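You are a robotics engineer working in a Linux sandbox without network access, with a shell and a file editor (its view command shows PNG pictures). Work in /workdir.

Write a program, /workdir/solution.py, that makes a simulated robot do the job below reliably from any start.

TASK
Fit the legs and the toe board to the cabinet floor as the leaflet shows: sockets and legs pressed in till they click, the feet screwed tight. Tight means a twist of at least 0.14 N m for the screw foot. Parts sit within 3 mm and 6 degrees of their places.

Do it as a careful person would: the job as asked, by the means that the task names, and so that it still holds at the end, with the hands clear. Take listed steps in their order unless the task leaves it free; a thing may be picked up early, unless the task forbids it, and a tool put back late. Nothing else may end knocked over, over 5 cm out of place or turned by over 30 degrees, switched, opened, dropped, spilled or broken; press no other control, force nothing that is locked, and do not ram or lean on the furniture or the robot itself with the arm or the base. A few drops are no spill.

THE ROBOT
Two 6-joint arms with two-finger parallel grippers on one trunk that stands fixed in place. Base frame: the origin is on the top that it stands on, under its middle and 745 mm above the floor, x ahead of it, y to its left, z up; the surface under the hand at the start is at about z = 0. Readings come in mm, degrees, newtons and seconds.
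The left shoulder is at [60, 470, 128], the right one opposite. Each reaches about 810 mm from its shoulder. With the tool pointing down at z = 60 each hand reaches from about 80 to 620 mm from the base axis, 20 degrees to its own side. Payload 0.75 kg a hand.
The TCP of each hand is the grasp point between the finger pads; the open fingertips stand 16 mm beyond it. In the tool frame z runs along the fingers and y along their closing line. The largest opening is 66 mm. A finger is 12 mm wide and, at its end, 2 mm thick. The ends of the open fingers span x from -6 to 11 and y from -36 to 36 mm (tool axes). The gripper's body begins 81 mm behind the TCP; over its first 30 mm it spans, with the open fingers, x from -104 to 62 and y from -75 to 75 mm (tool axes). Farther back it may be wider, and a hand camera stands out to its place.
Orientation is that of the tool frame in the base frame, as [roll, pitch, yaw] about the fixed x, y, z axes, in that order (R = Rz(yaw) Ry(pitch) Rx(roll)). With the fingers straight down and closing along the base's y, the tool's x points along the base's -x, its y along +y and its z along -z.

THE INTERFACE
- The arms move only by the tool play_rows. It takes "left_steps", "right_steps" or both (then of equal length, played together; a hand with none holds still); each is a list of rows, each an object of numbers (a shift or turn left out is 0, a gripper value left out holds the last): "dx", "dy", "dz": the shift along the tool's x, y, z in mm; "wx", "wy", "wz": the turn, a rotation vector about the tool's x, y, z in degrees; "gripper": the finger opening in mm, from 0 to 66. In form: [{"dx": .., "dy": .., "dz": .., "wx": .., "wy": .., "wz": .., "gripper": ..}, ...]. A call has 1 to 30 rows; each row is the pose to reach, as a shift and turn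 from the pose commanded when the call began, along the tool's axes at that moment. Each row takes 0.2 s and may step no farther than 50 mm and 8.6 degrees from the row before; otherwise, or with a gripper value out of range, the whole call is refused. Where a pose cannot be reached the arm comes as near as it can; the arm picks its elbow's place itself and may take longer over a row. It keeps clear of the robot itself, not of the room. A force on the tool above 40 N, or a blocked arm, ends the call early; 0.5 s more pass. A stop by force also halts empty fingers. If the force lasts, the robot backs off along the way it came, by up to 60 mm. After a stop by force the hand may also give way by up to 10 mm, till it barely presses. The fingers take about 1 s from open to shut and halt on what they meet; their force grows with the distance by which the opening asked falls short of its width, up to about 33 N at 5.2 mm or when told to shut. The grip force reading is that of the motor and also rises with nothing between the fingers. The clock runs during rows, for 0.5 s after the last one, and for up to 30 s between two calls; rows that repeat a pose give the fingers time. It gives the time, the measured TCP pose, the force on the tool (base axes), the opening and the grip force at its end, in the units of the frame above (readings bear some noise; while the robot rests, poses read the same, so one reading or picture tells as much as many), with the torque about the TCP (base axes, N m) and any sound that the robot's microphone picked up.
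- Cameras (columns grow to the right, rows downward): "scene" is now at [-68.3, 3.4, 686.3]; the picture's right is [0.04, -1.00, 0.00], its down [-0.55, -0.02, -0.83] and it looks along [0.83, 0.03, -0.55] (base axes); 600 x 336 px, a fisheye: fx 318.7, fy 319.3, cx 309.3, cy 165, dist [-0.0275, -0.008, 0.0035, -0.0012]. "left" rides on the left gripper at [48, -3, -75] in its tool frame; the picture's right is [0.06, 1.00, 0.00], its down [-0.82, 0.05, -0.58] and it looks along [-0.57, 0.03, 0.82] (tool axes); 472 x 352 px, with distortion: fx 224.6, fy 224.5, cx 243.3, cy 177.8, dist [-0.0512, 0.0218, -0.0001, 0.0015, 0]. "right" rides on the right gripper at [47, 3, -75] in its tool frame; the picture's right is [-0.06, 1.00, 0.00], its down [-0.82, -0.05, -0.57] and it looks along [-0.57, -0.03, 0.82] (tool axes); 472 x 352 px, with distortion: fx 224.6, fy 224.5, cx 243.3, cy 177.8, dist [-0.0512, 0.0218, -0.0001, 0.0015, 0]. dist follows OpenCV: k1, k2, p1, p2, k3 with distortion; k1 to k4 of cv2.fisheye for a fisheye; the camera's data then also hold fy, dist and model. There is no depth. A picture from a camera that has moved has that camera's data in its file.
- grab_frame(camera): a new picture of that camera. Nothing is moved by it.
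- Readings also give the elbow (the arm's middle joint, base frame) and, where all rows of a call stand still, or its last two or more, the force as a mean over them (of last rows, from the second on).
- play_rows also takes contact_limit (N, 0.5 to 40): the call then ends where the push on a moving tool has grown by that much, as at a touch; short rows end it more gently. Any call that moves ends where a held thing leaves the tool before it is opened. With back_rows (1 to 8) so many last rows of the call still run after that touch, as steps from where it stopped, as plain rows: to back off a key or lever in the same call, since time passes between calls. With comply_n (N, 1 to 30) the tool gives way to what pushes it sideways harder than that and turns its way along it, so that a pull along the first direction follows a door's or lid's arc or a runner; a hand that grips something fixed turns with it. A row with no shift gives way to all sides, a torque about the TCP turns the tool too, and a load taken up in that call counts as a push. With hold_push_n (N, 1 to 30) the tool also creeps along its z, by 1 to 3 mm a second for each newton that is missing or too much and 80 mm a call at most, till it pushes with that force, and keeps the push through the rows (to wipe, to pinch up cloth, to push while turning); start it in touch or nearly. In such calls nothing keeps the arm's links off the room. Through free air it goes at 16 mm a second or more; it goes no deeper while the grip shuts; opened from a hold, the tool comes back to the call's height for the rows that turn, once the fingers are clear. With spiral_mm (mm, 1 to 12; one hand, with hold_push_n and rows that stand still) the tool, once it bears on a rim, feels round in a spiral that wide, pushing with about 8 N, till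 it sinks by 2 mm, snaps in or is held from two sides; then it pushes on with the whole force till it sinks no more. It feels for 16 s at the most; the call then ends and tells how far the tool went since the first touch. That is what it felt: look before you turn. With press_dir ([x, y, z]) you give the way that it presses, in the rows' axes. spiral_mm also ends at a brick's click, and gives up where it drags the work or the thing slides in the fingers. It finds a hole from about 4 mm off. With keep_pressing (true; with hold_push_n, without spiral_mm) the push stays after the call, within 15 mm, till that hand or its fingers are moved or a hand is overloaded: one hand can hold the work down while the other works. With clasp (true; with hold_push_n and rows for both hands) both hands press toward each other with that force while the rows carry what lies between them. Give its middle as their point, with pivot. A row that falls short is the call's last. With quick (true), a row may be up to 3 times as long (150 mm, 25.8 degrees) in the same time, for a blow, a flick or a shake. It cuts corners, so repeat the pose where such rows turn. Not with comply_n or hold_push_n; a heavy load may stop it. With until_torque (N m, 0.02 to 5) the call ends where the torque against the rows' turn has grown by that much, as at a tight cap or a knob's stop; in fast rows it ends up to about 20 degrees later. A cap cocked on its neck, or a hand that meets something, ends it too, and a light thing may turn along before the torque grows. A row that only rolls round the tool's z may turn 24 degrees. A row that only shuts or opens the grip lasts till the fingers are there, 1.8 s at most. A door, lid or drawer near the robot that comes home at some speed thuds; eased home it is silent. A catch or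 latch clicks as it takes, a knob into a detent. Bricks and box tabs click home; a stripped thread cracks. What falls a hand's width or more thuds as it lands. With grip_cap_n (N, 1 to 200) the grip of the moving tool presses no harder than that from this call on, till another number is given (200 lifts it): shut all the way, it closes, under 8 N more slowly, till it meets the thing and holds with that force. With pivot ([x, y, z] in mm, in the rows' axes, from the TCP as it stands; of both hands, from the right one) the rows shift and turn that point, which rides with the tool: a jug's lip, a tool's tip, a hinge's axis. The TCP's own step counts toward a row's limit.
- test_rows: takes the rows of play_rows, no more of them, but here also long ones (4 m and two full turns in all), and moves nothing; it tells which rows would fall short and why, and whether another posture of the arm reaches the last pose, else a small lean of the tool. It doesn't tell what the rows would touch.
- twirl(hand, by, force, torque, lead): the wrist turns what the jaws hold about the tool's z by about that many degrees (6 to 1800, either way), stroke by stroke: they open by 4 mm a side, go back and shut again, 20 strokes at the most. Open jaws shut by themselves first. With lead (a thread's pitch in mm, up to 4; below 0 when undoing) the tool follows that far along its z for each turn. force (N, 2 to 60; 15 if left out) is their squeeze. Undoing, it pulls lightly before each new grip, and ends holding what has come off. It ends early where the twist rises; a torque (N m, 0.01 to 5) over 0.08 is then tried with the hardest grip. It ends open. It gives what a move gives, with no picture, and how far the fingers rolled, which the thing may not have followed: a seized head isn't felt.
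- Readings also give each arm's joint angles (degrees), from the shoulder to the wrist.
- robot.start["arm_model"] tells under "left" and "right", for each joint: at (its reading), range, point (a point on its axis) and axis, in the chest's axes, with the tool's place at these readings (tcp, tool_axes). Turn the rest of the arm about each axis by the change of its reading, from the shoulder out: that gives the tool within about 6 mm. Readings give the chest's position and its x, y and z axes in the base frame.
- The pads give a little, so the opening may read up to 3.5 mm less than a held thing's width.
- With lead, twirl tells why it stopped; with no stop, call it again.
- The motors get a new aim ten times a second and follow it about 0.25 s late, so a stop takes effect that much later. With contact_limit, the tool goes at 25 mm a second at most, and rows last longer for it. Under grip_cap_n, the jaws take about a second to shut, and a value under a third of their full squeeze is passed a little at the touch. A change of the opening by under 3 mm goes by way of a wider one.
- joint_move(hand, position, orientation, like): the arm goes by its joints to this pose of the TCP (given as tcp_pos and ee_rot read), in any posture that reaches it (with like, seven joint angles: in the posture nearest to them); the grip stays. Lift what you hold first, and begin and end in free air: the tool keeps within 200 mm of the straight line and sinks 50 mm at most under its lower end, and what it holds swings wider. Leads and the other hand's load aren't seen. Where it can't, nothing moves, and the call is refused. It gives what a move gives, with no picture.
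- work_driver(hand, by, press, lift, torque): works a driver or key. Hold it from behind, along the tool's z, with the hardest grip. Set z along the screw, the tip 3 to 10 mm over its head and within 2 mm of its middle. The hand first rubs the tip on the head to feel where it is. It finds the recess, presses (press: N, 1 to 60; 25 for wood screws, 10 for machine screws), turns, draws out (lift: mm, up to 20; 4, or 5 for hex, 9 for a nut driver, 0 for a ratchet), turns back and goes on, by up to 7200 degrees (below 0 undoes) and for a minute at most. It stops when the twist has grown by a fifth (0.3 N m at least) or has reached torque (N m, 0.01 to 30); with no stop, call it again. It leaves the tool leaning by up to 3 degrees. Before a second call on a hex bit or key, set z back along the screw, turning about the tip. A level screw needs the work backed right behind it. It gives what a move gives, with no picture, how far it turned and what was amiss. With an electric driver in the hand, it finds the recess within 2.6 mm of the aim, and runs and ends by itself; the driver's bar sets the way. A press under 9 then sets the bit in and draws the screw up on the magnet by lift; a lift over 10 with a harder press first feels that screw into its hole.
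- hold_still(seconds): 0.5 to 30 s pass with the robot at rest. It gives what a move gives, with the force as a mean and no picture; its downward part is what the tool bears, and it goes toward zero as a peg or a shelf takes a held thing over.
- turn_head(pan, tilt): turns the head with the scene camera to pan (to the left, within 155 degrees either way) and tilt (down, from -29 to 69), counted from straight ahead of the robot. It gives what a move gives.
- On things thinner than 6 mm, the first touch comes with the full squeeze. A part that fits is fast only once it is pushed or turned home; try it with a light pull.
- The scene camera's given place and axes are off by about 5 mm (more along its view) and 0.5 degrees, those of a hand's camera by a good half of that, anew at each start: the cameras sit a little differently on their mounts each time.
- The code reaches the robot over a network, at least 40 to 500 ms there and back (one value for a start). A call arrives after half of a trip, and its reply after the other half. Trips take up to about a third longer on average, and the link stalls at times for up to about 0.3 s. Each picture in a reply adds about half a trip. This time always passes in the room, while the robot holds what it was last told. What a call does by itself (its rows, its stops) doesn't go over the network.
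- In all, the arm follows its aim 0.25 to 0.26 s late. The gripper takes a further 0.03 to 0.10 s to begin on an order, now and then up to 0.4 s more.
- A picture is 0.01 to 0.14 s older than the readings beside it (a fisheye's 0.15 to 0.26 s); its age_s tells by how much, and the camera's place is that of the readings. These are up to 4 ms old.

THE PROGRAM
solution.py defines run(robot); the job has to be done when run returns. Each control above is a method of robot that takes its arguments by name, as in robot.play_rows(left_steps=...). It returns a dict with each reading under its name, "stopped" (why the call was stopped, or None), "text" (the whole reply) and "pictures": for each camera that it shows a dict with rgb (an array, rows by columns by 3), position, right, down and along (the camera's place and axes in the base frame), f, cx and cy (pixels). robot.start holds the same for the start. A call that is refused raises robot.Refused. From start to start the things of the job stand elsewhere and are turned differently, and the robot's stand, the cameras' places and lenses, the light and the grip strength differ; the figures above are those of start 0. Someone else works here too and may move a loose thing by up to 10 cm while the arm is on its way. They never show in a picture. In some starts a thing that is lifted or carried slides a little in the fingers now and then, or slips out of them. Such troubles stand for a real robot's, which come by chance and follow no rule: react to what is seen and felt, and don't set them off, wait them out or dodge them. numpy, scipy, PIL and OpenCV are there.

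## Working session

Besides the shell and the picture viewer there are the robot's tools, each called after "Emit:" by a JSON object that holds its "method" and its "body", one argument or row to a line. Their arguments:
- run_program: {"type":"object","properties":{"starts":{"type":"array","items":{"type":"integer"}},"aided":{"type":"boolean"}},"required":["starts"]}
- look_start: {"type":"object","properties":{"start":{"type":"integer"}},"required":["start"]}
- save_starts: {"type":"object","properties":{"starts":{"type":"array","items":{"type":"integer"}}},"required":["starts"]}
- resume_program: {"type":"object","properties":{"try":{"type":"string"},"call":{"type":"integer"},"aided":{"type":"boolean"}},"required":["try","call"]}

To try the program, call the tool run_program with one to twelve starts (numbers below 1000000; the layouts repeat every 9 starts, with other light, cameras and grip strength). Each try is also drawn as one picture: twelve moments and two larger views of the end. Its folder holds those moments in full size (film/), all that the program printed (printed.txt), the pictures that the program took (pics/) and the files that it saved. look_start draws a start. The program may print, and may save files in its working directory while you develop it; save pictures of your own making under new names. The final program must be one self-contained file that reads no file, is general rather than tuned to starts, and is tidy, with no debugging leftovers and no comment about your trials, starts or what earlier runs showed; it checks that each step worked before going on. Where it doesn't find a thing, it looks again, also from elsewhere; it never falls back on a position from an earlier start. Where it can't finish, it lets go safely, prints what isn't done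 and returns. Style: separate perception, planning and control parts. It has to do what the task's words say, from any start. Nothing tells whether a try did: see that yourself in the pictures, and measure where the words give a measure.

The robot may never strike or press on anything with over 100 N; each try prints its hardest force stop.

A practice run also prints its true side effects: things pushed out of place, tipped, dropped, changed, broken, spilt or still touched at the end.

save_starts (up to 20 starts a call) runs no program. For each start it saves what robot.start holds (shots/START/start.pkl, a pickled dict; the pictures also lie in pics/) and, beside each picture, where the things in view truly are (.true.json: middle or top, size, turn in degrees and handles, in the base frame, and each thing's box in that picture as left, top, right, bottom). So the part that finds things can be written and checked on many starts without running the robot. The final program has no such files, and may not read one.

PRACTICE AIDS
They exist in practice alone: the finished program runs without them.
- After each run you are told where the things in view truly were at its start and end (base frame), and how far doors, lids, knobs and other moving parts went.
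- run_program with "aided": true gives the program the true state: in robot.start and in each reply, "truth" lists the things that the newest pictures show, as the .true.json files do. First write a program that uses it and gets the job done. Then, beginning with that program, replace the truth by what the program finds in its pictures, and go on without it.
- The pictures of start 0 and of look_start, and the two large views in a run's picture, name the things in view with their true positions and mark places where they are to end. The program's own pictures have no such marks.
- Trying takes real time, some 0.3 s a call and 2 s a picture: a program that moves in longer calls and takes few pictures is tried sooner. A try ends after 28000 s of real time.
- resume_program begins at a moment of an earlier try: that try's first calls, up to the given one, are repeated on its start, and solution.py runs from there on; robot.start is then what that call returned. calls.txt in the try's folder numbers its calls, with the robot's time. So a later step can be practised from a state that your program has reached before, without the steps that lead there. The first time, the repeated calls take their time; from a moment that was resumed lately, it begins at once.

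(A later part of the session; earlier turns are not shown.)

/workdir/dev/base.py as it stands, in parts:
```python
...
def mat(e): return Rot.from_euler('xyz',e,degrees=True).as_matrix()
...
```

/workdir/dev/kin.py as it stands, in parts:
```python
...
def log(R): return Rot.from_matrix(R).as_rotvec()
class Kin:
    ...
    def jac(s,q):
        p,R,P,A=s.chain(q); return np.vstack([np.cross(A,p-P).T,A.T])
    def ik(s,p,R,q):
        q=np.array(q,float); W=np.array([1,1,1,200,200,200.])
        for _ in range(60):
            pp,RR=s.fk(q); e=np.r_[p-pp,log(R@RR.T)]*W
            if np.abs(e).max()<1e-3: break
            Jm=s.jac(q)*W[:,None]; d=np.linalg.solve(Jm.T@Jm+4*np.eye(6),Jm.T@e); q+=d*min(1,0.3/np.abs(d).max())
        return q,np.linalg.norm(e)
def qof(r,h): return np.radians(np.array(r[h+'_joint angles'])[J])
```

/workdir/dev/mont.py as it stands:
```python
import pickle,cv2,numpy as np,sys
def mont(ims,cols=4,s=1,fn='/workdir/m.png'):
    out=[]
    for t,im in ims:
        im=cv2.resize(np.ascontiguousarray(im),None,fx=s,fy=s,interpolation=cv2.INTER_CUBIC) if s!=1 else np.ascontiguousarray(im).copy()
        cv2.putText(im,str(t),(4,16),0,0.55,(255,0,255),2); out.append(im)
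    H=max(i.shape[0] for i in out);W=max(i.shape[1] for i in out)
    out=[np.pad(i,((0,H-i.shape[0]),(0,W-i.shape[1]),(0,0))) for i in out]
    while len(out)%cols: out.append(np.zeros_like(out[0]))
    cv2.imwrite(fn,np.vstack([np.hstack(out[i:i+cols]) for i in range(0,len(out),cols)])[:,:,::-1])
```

Emit:
{"method": "run_program", "body": {
  "starts": [0,5,7]
}}

```text
start 0: the program ran to its end; ended at 215 s after 211 calls; force stops 0; side effects: none; picture: runs/006_start0/film.png
truly, at the start (base frame, mm): toe clip middle [439.0, -150.0, 31.0], turned 90.0 degrees; toe clip middle [439.0, -235.0, 31.0], turned 90.0 degrees; short toe board middle [520.0, 435.0, 52.0], turned 180.0 degrees; leg socket middle [635.0, -150.0, 33.0], turned 90.0 degrees; cabinet leg middle [637.0, 280.0, 46.0], turned 90.0 degrees; screw foot middle [637.0, 358.0, 32.0], turned 90.0 degrees; leg socket middle [550.0, -150.0, 33.0], turned 90.0 degrees; cabinet leg middle [559.0, 280.0, 46.0], turned 90.0 degrees; screw foot middle [559.0, 358.0, 32.0], turned 90.0 degrees; leg socket middle [635.0, -235.0, 33.0], turned 90.0 degrees; cabinet leg middle [481.0, 280.0, 46.0], turned 90.0 degrees; screw foot middle [481.0, 358.0, 32.0], turned 90.0 degrees; leg socket middle [550.0, -235.0, 33.0], turned 90.0 degrees; cabinet leg middle [403.0, 280.0, 46.0], turned 90.0 degrees; screw foot middle [403.0, 358.0, 32.0], turned 90.0 degrees; legs leaflet middle [174.0, 25.0, 133.0], turned 90.0 degrees
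truly, at the end (base frame, mm): toe clip middle [439.0, -150.0, 31.0], turned 90.0 degrees; toe clip middle [439.0, -235.0, 31.0], turned 90.0 degrees; short toe board middle [520.0, 435.0, 52.0], turned 180.0 degrees; leg socket middle [635.0, -150.0, 33.0], turned 90.0 degrees; cabinet leg middle [637.0, 280.0, 46.0], turned 90.0 degrees; screw foot middle [637.0, 358.0, 32.0], turned 90.0 degrees; leg socket middle [550.0, -150.0, 33.0], turned 90.0 degrees; cabinet leg middle [559.0, 280.0, 46.0], turned 90.0 degrees; screw foot middle [559.0, 358.0, 32.0], turned 90.0 degrees; leg socket middle [635.0, -235.0, 33.0], turned 90.0 degrees; cabinet leg middle [481.0, 280.0, 46.0], turned 90.0 degrees; screw foot middle [481.0, 358.0, 32.0], turned 90.0 degrees; leg socket middle [550.0, -235.0, 33.0], turned 90.0 degrees; cabinet leg middle [403.0, 280.0, 46.0], turned 90.0 degrees; screw foot middle [403.0, 358.0, 32.0], turned 90.0 degrees; cabinet floor panel middle [520.0, 70.0, 21.0], turned 90.0 degrees

start 5: the program ran to its end; ended at 212 s after 211 calls; force stops 0; side effects: none; picture: runs/006_start5/film.png
truly, at the start (base frame, mm): toe clip middle [439.0, -150.0, 31.0], turned 90.0 degrees; toe clip middle [439.0, -235.0, 31.0], turned 90.0 degrees; short toe board middle [520.0, 435.0, 52.0], turned 180.0 degrees; leg socket middle [635.0, -150.0, 33.0], turned 90.0 degrees; cabinet leg middle [637.0, 280.0, 46.0], turned 90.0 degrees; screw foot middle [637.0, 358.0, 32.0], turned 90.0 degrees; leg socket middle [550.0, -150.0, 33.0], turned 90.0 degrees; cabinet leg middle [559.0, 280.0, 46.0], turned 90.0 degrees; screw foot middle [559.0, 358.0, 32.0], turned 90.0 degrees; leg socket middle [635.0, -235.0, 33.0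], turned 90.0 degrees; cabinet leg middle [481.0, 280.0, 46.0], turned 90.0 degrees; screw foot middle [481.0, 358.0, 32.0], turned 90.0 degrees; leg socket middle [550.0, -235.0, 33.0], turned 90.0 degrees; cabinet leg middle [403.0, 280.0, 46.0], turned 90.0 degrees; screw foot middle [403.0, 358.0, 32.0], turned 90.0 degrees; legs leaflet middle [170.0, 123.0, 133.0], turned 93.0 degrees
truly, at the end (base frame, mm): toe clip middle [439.0, -150.0, 31.0], turned 90.0 degrees; toe clip middle [439.0, -235.0, 31.0], turned 90.0 degrees; short toe board middle [520.0, 435.0, 52.0], turned 180.0 degrees; leg socket middle [635.0, -150.0, 33.0], turned 90.0 degrees; cabinet leg middle [637.0, 280.0, 46.0], turned 90.0 degrees; screw foot middle [637.0, 358.0, 32.0], turned 90.0 degrees; leg socket middle [550.0, -150.0, 33.0], turned 90.0 degrees; cabinet leg middle [559.0, 280.0, 46.0], turned 90.0 degrees; screw foot middle [559.0, 358.0, 32.0], turned 90.0 degrees; leg socket middle [635.0, -235.0, 33.0], turned 90.0 degrees; cabinet leg middle [481.0, 280.0, 46.0], turned 90.0 degrees; screw foot middle [481.0, 358.0, 32.0], turned 90.0 degrees; leg socket middle [550.0, -235.0, 33.0], turned 90.0 degrees; cabinet leg middle [403.0, 280.0, 46.0], turned 90.0 degrees; screw foot middle [403.0, 358.0, 32.0], turned 90.0 degrees; legs leaflet middle [170.0, 123.0, 133.0], turned 93.0 degrees

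start 7: the program ran to its end; ended at 227 s after 211 calls; force stops 0; side effects: none; picture: runs/006_start7/film.png
truly, at the start (base frame, mm): toe clip middle [439.0, -150.0, 31.0], turned 90.0 degrees; toe clip middle [439.0, -235.0, 31.0], turned 90.0 degrees; short toe board middle [520.0, 435.0, 52.0], turned 180.0 degrees; leg socket middle [635.0, -150.0, 33.0], turned 90.0 degrees; cabinet leg middle [637.0, 280.0, 46.0], turned 90.0 degrees; screw foot middle [637.0, 358.0, 32.0], turned 90.0 degrees; leg socket middle [550.0, -150.0, 33.0], turned 90.0 degrees; cabinet leg middle [559.0, 280.0, 46.0], turned 90.0 degrees; screw foot middle [559.0, 358.0, 32.0], turned 90.0 degrees; leg socket middle [635.0, -235.0, 33.0], turned 90.0 degrees; cabinet leg middle [481.0, 280.0, 46.0], turned 90.0 degrees; screw foot middle [481.0, 358.0, 32.0], turned 90.0 degrees; leg socket middle [550.0, -235.0, 33.0], turned 90.0 degrees; cabinet leg middle [403.0, 280.0, 46.0], turned 90.0 degrees; screw foot middle [403.0, 358.0, 32.0], turned 90.0 degrees
truly, at the end (base frame, mm): toe clip middle [439.0, -150.0, 31.0], turned 90.0 degrees; toe clip middle [439.0, -235.0, 31.0], turned 90.0 degrees; short toe board middle [520.0, 435.0, 52.0], turned 180.0 degrees; leg socket middle [635.0, -150.0, 33.0], turned 90.0 degrees; cabinet leg middle [637.0, 280.0, 46.0], turned 90.0 degrees; screw foot middle [637.0, 358.0, 32.0], turned 90.0 degrees; leg socket middle [550.0, -150.0, 33.0], turned 90.0 degrees; cabinet leg middle [559.0, 280.0, 46.0], turned 90.0 degrees; screw foot middle [559.0, 358.0, 32.0], turned 90.0 degrees; leg socket middle [635.0, -235.0, 33.0], turned 90.0 degrees; cabinet leg middle [481.0, 280.0, 46.0], turned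 90.0 degrees; screw foot middle [481.0, 358.0, 32.0], turned 90.0 degrees; leg socket middle [550.0, -235.0, 33.0], turned 90.0 degrees; cabinet leg middle [403.0, 280.0, 46.0], turned 90.0 degrees; screw foot middle [403.0, 358.0, 32.0], turned 90.0 degrees; legs leaflet middle [173.0, 137.0, 133.0], turned 91.0 degrees
```

```bash
cd /workdir; ls -la --time-style=full-iso runs/006*/printed.txt; head -30 runs/006_start0/calls.txt; python3 - <<'E'
import sys; sys.path.insert(0,'dev')
from kin import *; from base import *
for s in (0,):
  st=pickle.load(open(f'shots/{s}/start.pkl','rb'))
  K={h:Kin(st,h) for h in('left','right')}
  prev=None
  for t,v in pickle.load(open(f'runs/006_start{s}/log.pkl','rb')):
    if v[0]!='right': continue
    h,r,g,qc=v; q=K[h].ik(np.array(r[h+'_tcp_pos']),mat(r[h+'_ee_rot']),qof(r,h))[0]
    Jm=K[h].jac(q); tau=Jm.T@np.r_[np.array(r[h+'_wrist_force'])/1000,r[h+'_moment']]
    print(f'{t:5s}','dq',np.degrees(q-prev) if prev is not None else '','q-qc',np.degrees(q-qc),'tau',tau); prev=q
E
```

```text
-rw-r--r-- 1 agent agent 0 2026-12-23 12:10:48.515271196 +0000 runs/006_start0/printed.txt
-rw-r--r-- 1 agent agent 0 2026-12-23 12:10:48.698916500 +0000 runs/006_start5/printed.txt
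-rw-r--r-- 1 agent agent 0 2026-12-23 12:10:48.922910103 +0000 runs/006_start7/printed.txt
1 1.3 s turn_head
2 2.5 s hold_still
3 2.6 s grab_frame
4 4.0 s joint_move
5 5.6 s play_rows
6 6.7 s hold_still
7 6.8 s grab_frame
8 9.5 s play_rows
9 10.7 s hold_still
10 10.8 s grab_frame
11 13.9 s play_rows
12 15.0 s hold_still
13 15.1 s grab_frame
14 16.0 s play_rows
15 16.8 s play_rows
16 17.6 s play_rows
17 18.5 s play_rows
18 19.3 s play_rows
19 20.2 s play_rows
20 21.1 s play_rows
21 21.9 s play_rows
22 22.7 s play_rows
23 23.5 s play_rows
24 24.5 s play_rows
25 25.4 s play_rows
26 26.2 s play_rows
27 27.0 s play_rows
28 28.2 s hold_still
29 28.3 s grab_frame
30 29.8 s play_rows
jm    dq  q-qc [ 0.06  0.21  0.86  0.01 -0.06  0.33] tau [-0.09  0.65  2.56 -0.1   1.29 -0.01]
go    dq [10.04 13.99 -7.84 -0.04 -5.63 29.13] q-qc [-0.2   0.45  0.63 -0.06  0.44 -0.54] tau [-0.06  1.13  3.02 -0.09  1.97 -0.03]
pic   dq [-0.    0.08 -0.16  0.    0.08  0.1 ] q-qc [-0.2   0.53  0.48 -0.05  0.52 -0.44] tau [-0.28  0.98  2.71 -0.17  1.81 -0.04]
go    dq [  0.02   0.07   6.97   0.1   -7.93 -59.68] q-qc [-0.19  0.21  0.38  0.1   0.04 -0.13] tau [ 0.13 -1.   -1.09 -0.04 -0.16 -0.03]
pic   dq [ 0.03  0.06  0.01 -0.05  0.02  0.04] q-qc [-0.16  0.26  0.39  0.05  0.06 -0.09] tau [-0.21 -1.03 -1.08 -0.13 -0.12  0.01]
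go    dq [-0.08  5.4  -2.13 -0.06 -2.72 66.02] q-qc [ 0.26  0.31  0.79 -0.06  0.18 -0.06] tau [ 0.33  0.48  2.69  0.15  1.95 -0.01]
pic   dq [-0.01  0.06 -0.11 -0.    0.05 -0.01] q-qc [ 0.24  0.37  0.67 -0.06  0.23 -0.07] tau [0.4  0.37 2.39 0.2  1.75 0.01]
small dq [-0.08  1.4  -0.99  1.47 -0.47 -0.03] q-qc [ 0.14  0.33  0.76 -0.39  0.51  0.21] tau [-0.08  0.91  2.87 -0.16  2.05 -0.01]
small dq [ 0.27 -0.16  0.43 -3.1   0.97  0.38] q-qc [-0.22  1.9  -0.03  0.19 -0.29  0.13] tau [ 0.13 -0.22 -2.84  0.07 -2.33  0.  ]
small dq [-0.75  0.01 -0.03  1.38 -1.85 -0.56] q-qc [ 0.02  0.7   0.68 -0.13  0.34  0.11] tau [0.23 0.23 1.55 0.04 1.28 0.01]
small dq [-0.27 -0.69  0.86 -0.32  0.72  1.67] q-qc [ 0.    1.69  0.2   0.24 -0.34 -0.52] tau [ 0.07  0.16 -2.9   0.12 -2.55  0.03]
small dq [ 1.34 -0.03  0.06 -0.02 -0.88  0.36] q-qc [-0.17  0.18  0.89  0.23  0.08 -0.12] tau [-0.12  0.27  1.85 -0.04  1.51 -0.  ]
small dq [-0.62 -0.09 -0.23  1.63  1.74 -0.02] q-qc [ 0.1   2.03  0.41 -0.14  0.01  0.07] tau [ 0.07  1.8   0.04 -0.04 -1.07 -0.02]
small dq [-1.11 -0.25 -0.26 -2.42  0.05 -0.5 ] q-qc [-0.06  0.46  0.65  0.3  -0.05 -0.17] tau [0.25 0.6  2.34 0.22 1.63 0.04]
small dq [ 1.    0.09 -0.02  1.38 -0.1  -0.14] q-qc [-0.17  1.4  -0.51 -0.11  0.37  0.09] tau [ 0.08 -0.6  -1.99 -0.01 -1.12  0.  ]
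small dq [-0.47  0.77  0.14  0.94 -1.35  0.06] q-qc [ 0.25  0.38  0.1  -0.29  0.29 -0.05] tau [-0.05 -0.89 -0.3  -0.07  0.37 -0.03]
small dq [-0.08 -0.8   0.25  0.63  2.45 -0.97] q-qc [ 0.08  1.94 -0.16  0.05  0.    0.3 ] tau [-0.05  0.24 -2.37 -0.06 -2.18  0.02]
small dq [ 0.05 -0.26 -0.22 -0.42  0.15 -0.68] q-qc [-0.04  1.92  0.25  0.19  0.31  0.38] tau [-0.26  1.32 -0.68 -0.07 -1.18 -0.01]
small dq [ 0.03  0.39  0.24  0.58 -2.76  0.12] q-qc [ 0.11  0.29  0.01 -0.2   0.3  -0.3 ] tau [-0.26 -1.09 -0.68 -0.16  0.2  -0.  ]
small dq [ 1.25  0.01  0.11 -3.2   1.62  1.99] q-qc [-0.    0.99  0.77  0.36 -0.17 -0.06] tau [0.03 1.31 1.92 0.1  0.7  0.  ]
small dq [-0.02  0.6  -0.04  0.4   0.25 -2.41] q-qc [ 0.12  0.11  0.52 -0.12 -0.31  0.36] tau [-0.01 -1.34 -1.04 -0.12  0.01 -0.01]
pic   dq [ 0.01 -0.02  0.1   0.   -0.09  0.02] q-qc [ 0.13  0.09  0.62 -0.11 -0.39  0.38] tau [ 0.31 -1.34 -1.07  0.03 -0.02 -0.02]
go    dq [ -3.63   3.13  -5.79  -4.61 -12.44 -11.35] q-qc [0.14 0.4  0.59 0.28 0.85 0.24] tau [ 0.07  0.83  2.85  0.16  2.11 -0.01]
pic   dq [-0.03  0.07 -0.14  0.06 -0.06 -0.06] q-qc [0.11 0.47 0.45 0.35 0.79 0.19] tau [-0.46  1.11  3.15  0.07  2.25  0.04]
go    dq [ -5.95   1.45   2.69   5.46 -26.1  -23.64] q-qc [ 0.14  0.06  0.56 -0.19  0.29  0.17] tau [-0.15 -1.93 -1.54 -0.05 -0.42 -0.01]
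pic   dq [-0.01  0.03  0.03  0.07 -0.06  0.02] q-qc [ 0.13  0.09  0.59 -0.11  0.23  0.2 ] tau [ 0.41 -1.54 -1.15  0.01 -0.24 -0.04]
go    dq [  2.91   2.97  -9.92  19.35  18.47 -41.13] q-qc [-0.03  0.45  0.76 -0.12 -0.07  0.47] tau [ 0.42  0.94  3.22 -0.31  2.19 -0.01]
pic   dq [ 0.01  0.05 -0.29 -0.    0.25 -0.01] q-qc [-0.03  0.5   0.47 -0.13  0.18  0.46] tau [ 0.83  0.27  2.68 -0.03  2.08  0.03]
small dq [ 0.6   0.09  0.3  -1.24 -0.18 -0.92] q-qc [-0.09  1.99 -0.21 -0.02  0.49  0.27] tau [-0.96 -0.62 -3.23  0.17 -2.38  0.05]
small dq [ 0.   -0.08 -0.29 -0.73 -0.59  0.02] q-qc [ 0.19  1.54  0.79 -0.12  0.36 -0.12] tau [-0.1   1.15  1.31 -0.11  0.77  0.03]
small dq [-1.19  0.27 -0.22  2.43  0.91  0.23] q-qc [ 0.18  0.36  0.62 -0.57 -0.29  0.07] tau [ 0.48 -0.28  1.21 -0.11  1.03 -0.09]
small dq [ 1.11  0.05  0.97 -0.61 -0.08 -1.03] q-qc [-0.24  0.41  0.29  0.35  0.06 -0.03] tau [ 0.01 -1.12 -0.96  0.2  -0.28  0.03]
small dq [ 0.2  -0.04 -0.67 -1.51 -1.07  2.17] q-qc [-0.29  1.61  1.28 -0.08  0.14 -0.13] tau [-0.34  1.72  0.55 -0.17 -0.11  0.02]
small dq [-0.17  0.06 -0.19  1.08  1.49 -0.9 ] q-qc [ 0.14  2.04  0.74 -0.4   0.    0.2 ] tau [-0.1   1.97  0.45 -0.19 -0.61 -0.01]
small dq [-0.22  0.76  0.39  0.16 -0.59 -0.41] q-qc [ 0.14  0.52  0.08 -0.02  0.28  0.15] tau [-0.01 -0.9   0.25  0.07  0.54  0.03]
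small dq [-1.05 -0.39 -0.25 -0.1  -0.72  0.17] q-qc [ 0.04  2.17  1.16  0.09  0.1  -0.52] tau [-0.41  2.13  0.65 -0.33 -0.23 -0.04]
small dq [1.86 0.03 0.33 1.06 0.86 1.91] q-qc [ 0.18  0.37 -0.03 -0.64 -0.18  0.03] tau [ 0.36 -1.44 -0.96  0.11 -0.33 -0.11]
small dq [-0.74  0.08 -1.34 -0.34 -0.66 -3.11] q-qc [0.01 1.33 0.77 0.1  0.69 0.06] tau [0.56 1.5  1.96 0.02 1.23 0.04]
small dq [-0.23  0.05  0.22  0.61  0.2   0.03] q-qc [ 0.14  0.47  0.34 -0.41 -0.36  0.02] tau [ 0.51 -1.03 -1.16  0.21 -0.63 -0.03]
small dq [ 0.65 -0.05  0.24  0.55 -0.64  2.04] q-qc [-0.12  1.65  0.58 -0.17  0.6  -0.27] tau [-0.67  1.18  0.37 -0.35 -0.09 -0.06]
small dq [-1.35  0.03 -0.18 -0.11  0.65  1.55] q-qc [ 0.08  1.71  0.58 -0.26  0.19  0.31] tau [-0.35  1.73  1.31 -0.25  0.24  0.02]
small dq [ 0.65 -0.    1.12 -1.75 -0.21 -0.32] q-qc [-0.14  0.74  0.83  0.12 -0.05  0.12] tau [-0.6  -0.6  -1.93  0.12 -1.29  0.03]
pic   dq [-0.01 -0.03  0.13  0.02 -0.09 -0.05] q-qc [-0.16  0.71  0.97  0.14 -0.14  0.07] tau [-0.4  -0.92 -2.    0.17 -1.17  0.01]
go    dq [ 16.16   1.58  -5.66 -18.75  21.89  39.71] q-qc [ 0.23  0.47  0.73 -0.01 -0.3   0.14] tau [0.   0.92 2.56 0.05 1.76 0.01]
pic   dq [ 0.01  0.01 -0.02 -0.2   0.01  0.03] q-qc [ 0.23  0.48  0.71 -0.21 -0.29  0.17] tau [-0.46  0.72  2.33 -0.13  1.65 -0.03]
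go    dq [  7.51  -4.76  13.45 -19.33 -18.45  52.38] q-qc [-0.03  2.15 -0.21  0.39  0.62 -0.15] tau [ 0.57 -0.15 -3.2  -0.16 -2.4   0.01]
pic   dq [-0.01 -0.06  0.08 -0.09 -0.07  0.04] q-qc [-0.03  2.08 -0.13  0.3   0.55 -0.11] tau [ 1.    0.39 -2.87  0.02 -2.38 -0.04]
go    dq [ -7.78  -2.51  15.97  19.25 -41.84 -51.97] q-qc [ 0.11  2.   -0.15 -0.38  0.85  0.62] tau [ 0.    1.11 -2.16  0.   -1.21  0.  ]
pic   dq [-0.04 -0.11  0.34  0.15 -0.63 -0.32] q-qc [ 0.07  1.89  0.19 -0.22  0.22  0.3 ] tau [-0.13  0.97 -2.16  0.04 -1.16  0.04]
go    dq [ -5.51   8.99 -21.36   0.45  11.28  -0.4 ] q-qc [-0.11 -0.    1.62  0.22 -0.42 -0.1 ] tau [-0.12  0.53  2.66 -0.1   1.57 -0.06]
pic   dq [ 0.02  0.06 -0.12 -0.02  0.06  0.03] q-qc [-0.09  0.05  1.5   0.2  -0.36 -0.07] tau [ 0.51  1.04  2.99  0.02  1.67 -0.05]
small dq [-0.61  1.77 -0.3  -0.13  1.02 -0.94] q-qc [-0.1   0.26  0.43  0.63  0.1  -0.54] tau [-0.2  -1.36 -0.85 -0.09 -0.17 -0.03]
small dq [ 0.26 -0.06 -1.71 -0.18  1.37  0.05] q-qc [-0.2   1.75  0.95 -0.08  0.15 -0.11] tau [-0.08  2.34  1.63 -0.08  0.42 -0.05]
small dq [ 0.82  0.03 -0.02  1.49 -3.59 -0.13] q-qc [-0.12  1.97  0.35 -0.24  0.38 -0.31] tau [ 0.42  0.51 -2.6  -0.02 -1.8  -0.08]
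small dq [ 0.66 -0.6   1.94 -1.26  2.74  1.96] q-qc [ 0.05  1.95  0.37 -0.31 -0.04  0.34] tau [-0.1   1.07 -2.36 -0.06 -2.03 -0.02]
small dq [-1.27 -0.05 -2.   -0.09 -0.84 -1.1 ] q-qc [ 0.05  0.3   0.83  0.24  0.86 -0.15] tau [-0.31  0.11  1.84  0.06  1.43  0.08]
small dq [-0.24 -0.12  1.45 -0.74  0.47  0.94] q-qc [ 0.27  1.91  0.68 -0.27 -0.35  0.28] tau [ 0.53  0.94 -2.49  0.11 -2.1  -0.  ]
small dq [ 1.21 -0.04  0.07 -0.13  0.55 -1.38] q-qc [0.02 0.24 0.62 0.01 0.24 0.32] tau [-0.2   0.    1.53  0.02  0.92  0.05]
small dq [-1.44  0.57  0.04  1.16 -1.1   1.54] q-qc [ 0.15  0.07  0.85 -0.78  0.15  0.42] tau [-0.09 -1.42 -0.51 -0.04  0.13 -0.02]
small dq [-0.02 -0.39  0.02  0.29 -1.35  0.57] q-qc [ 0.21  2.16  0.46  0.33  0.28 -0.37] tau [ 0.13  1.69 -1.35  0.04 -1.23  0.02]
small dq [-0.02 -0.06 -0.63  0.47 -0.06 -2.92] q-qc [-0.05  1.07  1.43  0.21 -0.26 -0.03] tau [-0.2   1.5   1.86 -0.09  0.95 -0.04]
small dq [-0.01 -0.02 -0.49 -0.75  1.07  3.  ] q-qc [ 0.16  2.12  0.79  0.18  0.12 -0.32] tau [ 0.11  1.57 -0.48  0.04 -0.62  0.01]
small dq [ 1.65  0.2   1.11  1.17  1.34 -3.46] q-qc [-0.01  0.33  0.46  0.11 -0.49 -0.05] tau [ 0.2  -1.4  -1.06 -0.01 -0.47 -0.04]
small dq [-1.78  0.01 -1.57 -0.69 -1.35  0.53] q-qc [-0.12  1.74  0.62  0.41  0.87 -0.49] tau [-0.24  2.15  1.88 -0.    0.9   0.03]
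small dq [ 0.2  -0.51  1.79 -0.08  0.22 -0.68] q-qc [-0.26  2.06  0.47  0.12 -0.3  -0.25] tau [-0.17  1.   -2.45 -0.07 -2.02 -0.03]
pic   dq [ 0.01 -0.06  0.03 -0.02  0.14  0.03] q-qc [-0.25  2.    0.49  0.1  -0.16 -0.22] tau [-0.33  1.18 -2.3  -0.13 -1.93 -0.07]
go    dq [ -6.65   5.28 -10.52  32.58  15.88 -49.57] q-qc [ 0.12  0.19  1.17 -0.85 -0.47  0.37] tau [ 1.27  0.31  2.7  -0.23  2.2  -0.01]
pic   dq [-0.02  0.22 -0.38  0.23  0.26 -0.02] q-qc [ 0.1   0.41  0.79 -0.62 -0.21  0.34] tau [ 0.87  0.82  2.87 -0.36  2.07 -0.03]
go    dq [ 14.73   0.24  -0.34 -66.94   0.37 103.25] q-qc [-0.05  0.63  0.48  0.7   0.15 -0.43] tau [-0.39 -0.42  0.81  0.1   1.03  0.05]
pic   dq [ 0.01 -0.05  0.14 -0.3  -0.14  0.1 ] q-qc [-0.03  0.58  0.62  0.4   0.01 -0.33] tau [-0.37 -0.48  0.87  0.07  1.07  0.03]
go    dq [ -2.27 -18.73   9.49  36.99  33.25 -73.09] q-qc [ 0.18  1.94 -0.15 -0.38 -0.33  0.14] tau [-0.19 -0.4  -3.51 -0.02 -3.05  0.01]
pic   dq [-0.02 -0.07  0.13  0.1  -0.02 -0.04] q-qc [ 0.16  1.87 -0.02 -0.29 -0.35  0.1 ] tau [-0.02 -0.08 -2.9  -0.02 -2.67  0.05]
go    dq [-0.12  0.08 -0.13  0.38  0.19 -0.06] q-qc [ 0.05  1.95 -0.15  0.09 -0.16  0.05] tau [-0.22 -0.04 -3.   -0.09 -2.8  -0.02]
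grip  dq [-0.01 -0.05  0.06  0.   -0.01 -0.01] q-qc [ 0.04  1.9  -0.09  0.09 -0.17  0.04] tau [ 0.35 -0.3  -2.95  0.12 -2.59 -0.03]
go    dq [ 0.02 -0.1   0.11 -0.23  0.01  0.04] q-qc [ 0.06  1.8   0.02 -0.14 -0.16  0.08] tau [-0.11  0.28 -1.88  0.05 -1.96 -0.01]
grip  dq [ 0.   -0.03  0.01 -0.    0.02  0.  ] q-qc [ 0.06  1.77  0.03 -0.14 -0.14  0.08] tau [ 0.2   0.75 -1.65  0.19 -2.    0.03]
go    dq [-0.03 -0.01  0.05  0.08  0.32 -0.04] q-qc [ 0.03  1.76  0.09 -0.05  0.18  0.05] tau [-0.14 -0.37 -3.12 -0.02 -2.38  0.02]
grip  dq [-0.    0.   -0.02 -0.    0.02  0.  ] q-qc [ 0.03  1.76  0.07 -0.06  0.2   0.05] tau [ 0.15 -0.36 -2.98  0.1  -2.26 -0.01]
go    dq [-0.01 -0.09  0.14  0.04 -0.14 -0.01] q-qc [ 0.02  1.66  0.2  -0.02  0.06  0.03] tau [-0.66 -0.59 -3.12 -0.21 -2.28 -0.02]
grip  dq [ 0.   -0.03  0.03 -0.   -0.    0.  ] q-qc [ 0.02  1.63  0.23 -0.02  0.06  0.03] tau [-0.17 -0.03 -2.39 -0.05 -1.94 -0.01]
go    dq [-0.    0.   -0.02 -0.    0.02  0.  ] q-qc [ 0.02  1.63  0.21 -0.02  0.08  0.03] tau [-0.09  0.11  0.16 -0.07  0.1  -0.01]
grip  dq [0. 0. 0. 0. 0. 0.] q-qc [ 0.02  1.63  0.21 -0.02  0.08  0.03] tau [ 0.01  0.22 -0.05 -0.04 -0.11  0.01]
go    dq [-28.33 -33.31  30.37  -3.53  11.43  21.3 ] q-qc [ 0.42  1.28 -0.24  0.1   0.06 -0.23] tau [ 0.04 -0.51 -2.93  0.08 -1.81 -0.03]
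```

```bash
cd /workdir; python3 - <<'E'
import sys; sys.path.insert(0,'dev')
from mont import *
L=pickle.load(open('runs/006_start0/log.pkl','rb'))
mont([(str(v[1][v[0]+'_grip_width']),(255*(v[2]['pictures'][v[0]]['rgb']/255.)**0.7).astype(np.uint8)) for t,v in L if t=='grip' and v[0]=='right'][:4]+[(str(v[1][v[0]+'_grip_width']),(255*(v[2]['pictures'][v[0]]['rgb']/255.)**0.7).astype(np.uint8)) for t,v in L if t=='grip' and v[0]=='right'][4:]+[('L',(255*(v[2]['pictures'][v[0]]['rgb']/255.)**0.7).astype(np.uint8)) for t,v in L if t=='grip' and v[0]=='left'][4:],3,1.4,'m.png')
L=pickle.load(open('runs/006_start5/log.pkl','rb'))
mont([(i,v[2]['pictures'][v[0]]['rgb'][::-1,::-1]) for i,(t,v) in enumerate(L) if t=='pic'],8,0.5,'m2.png')
E
```

```text
(no output)
```

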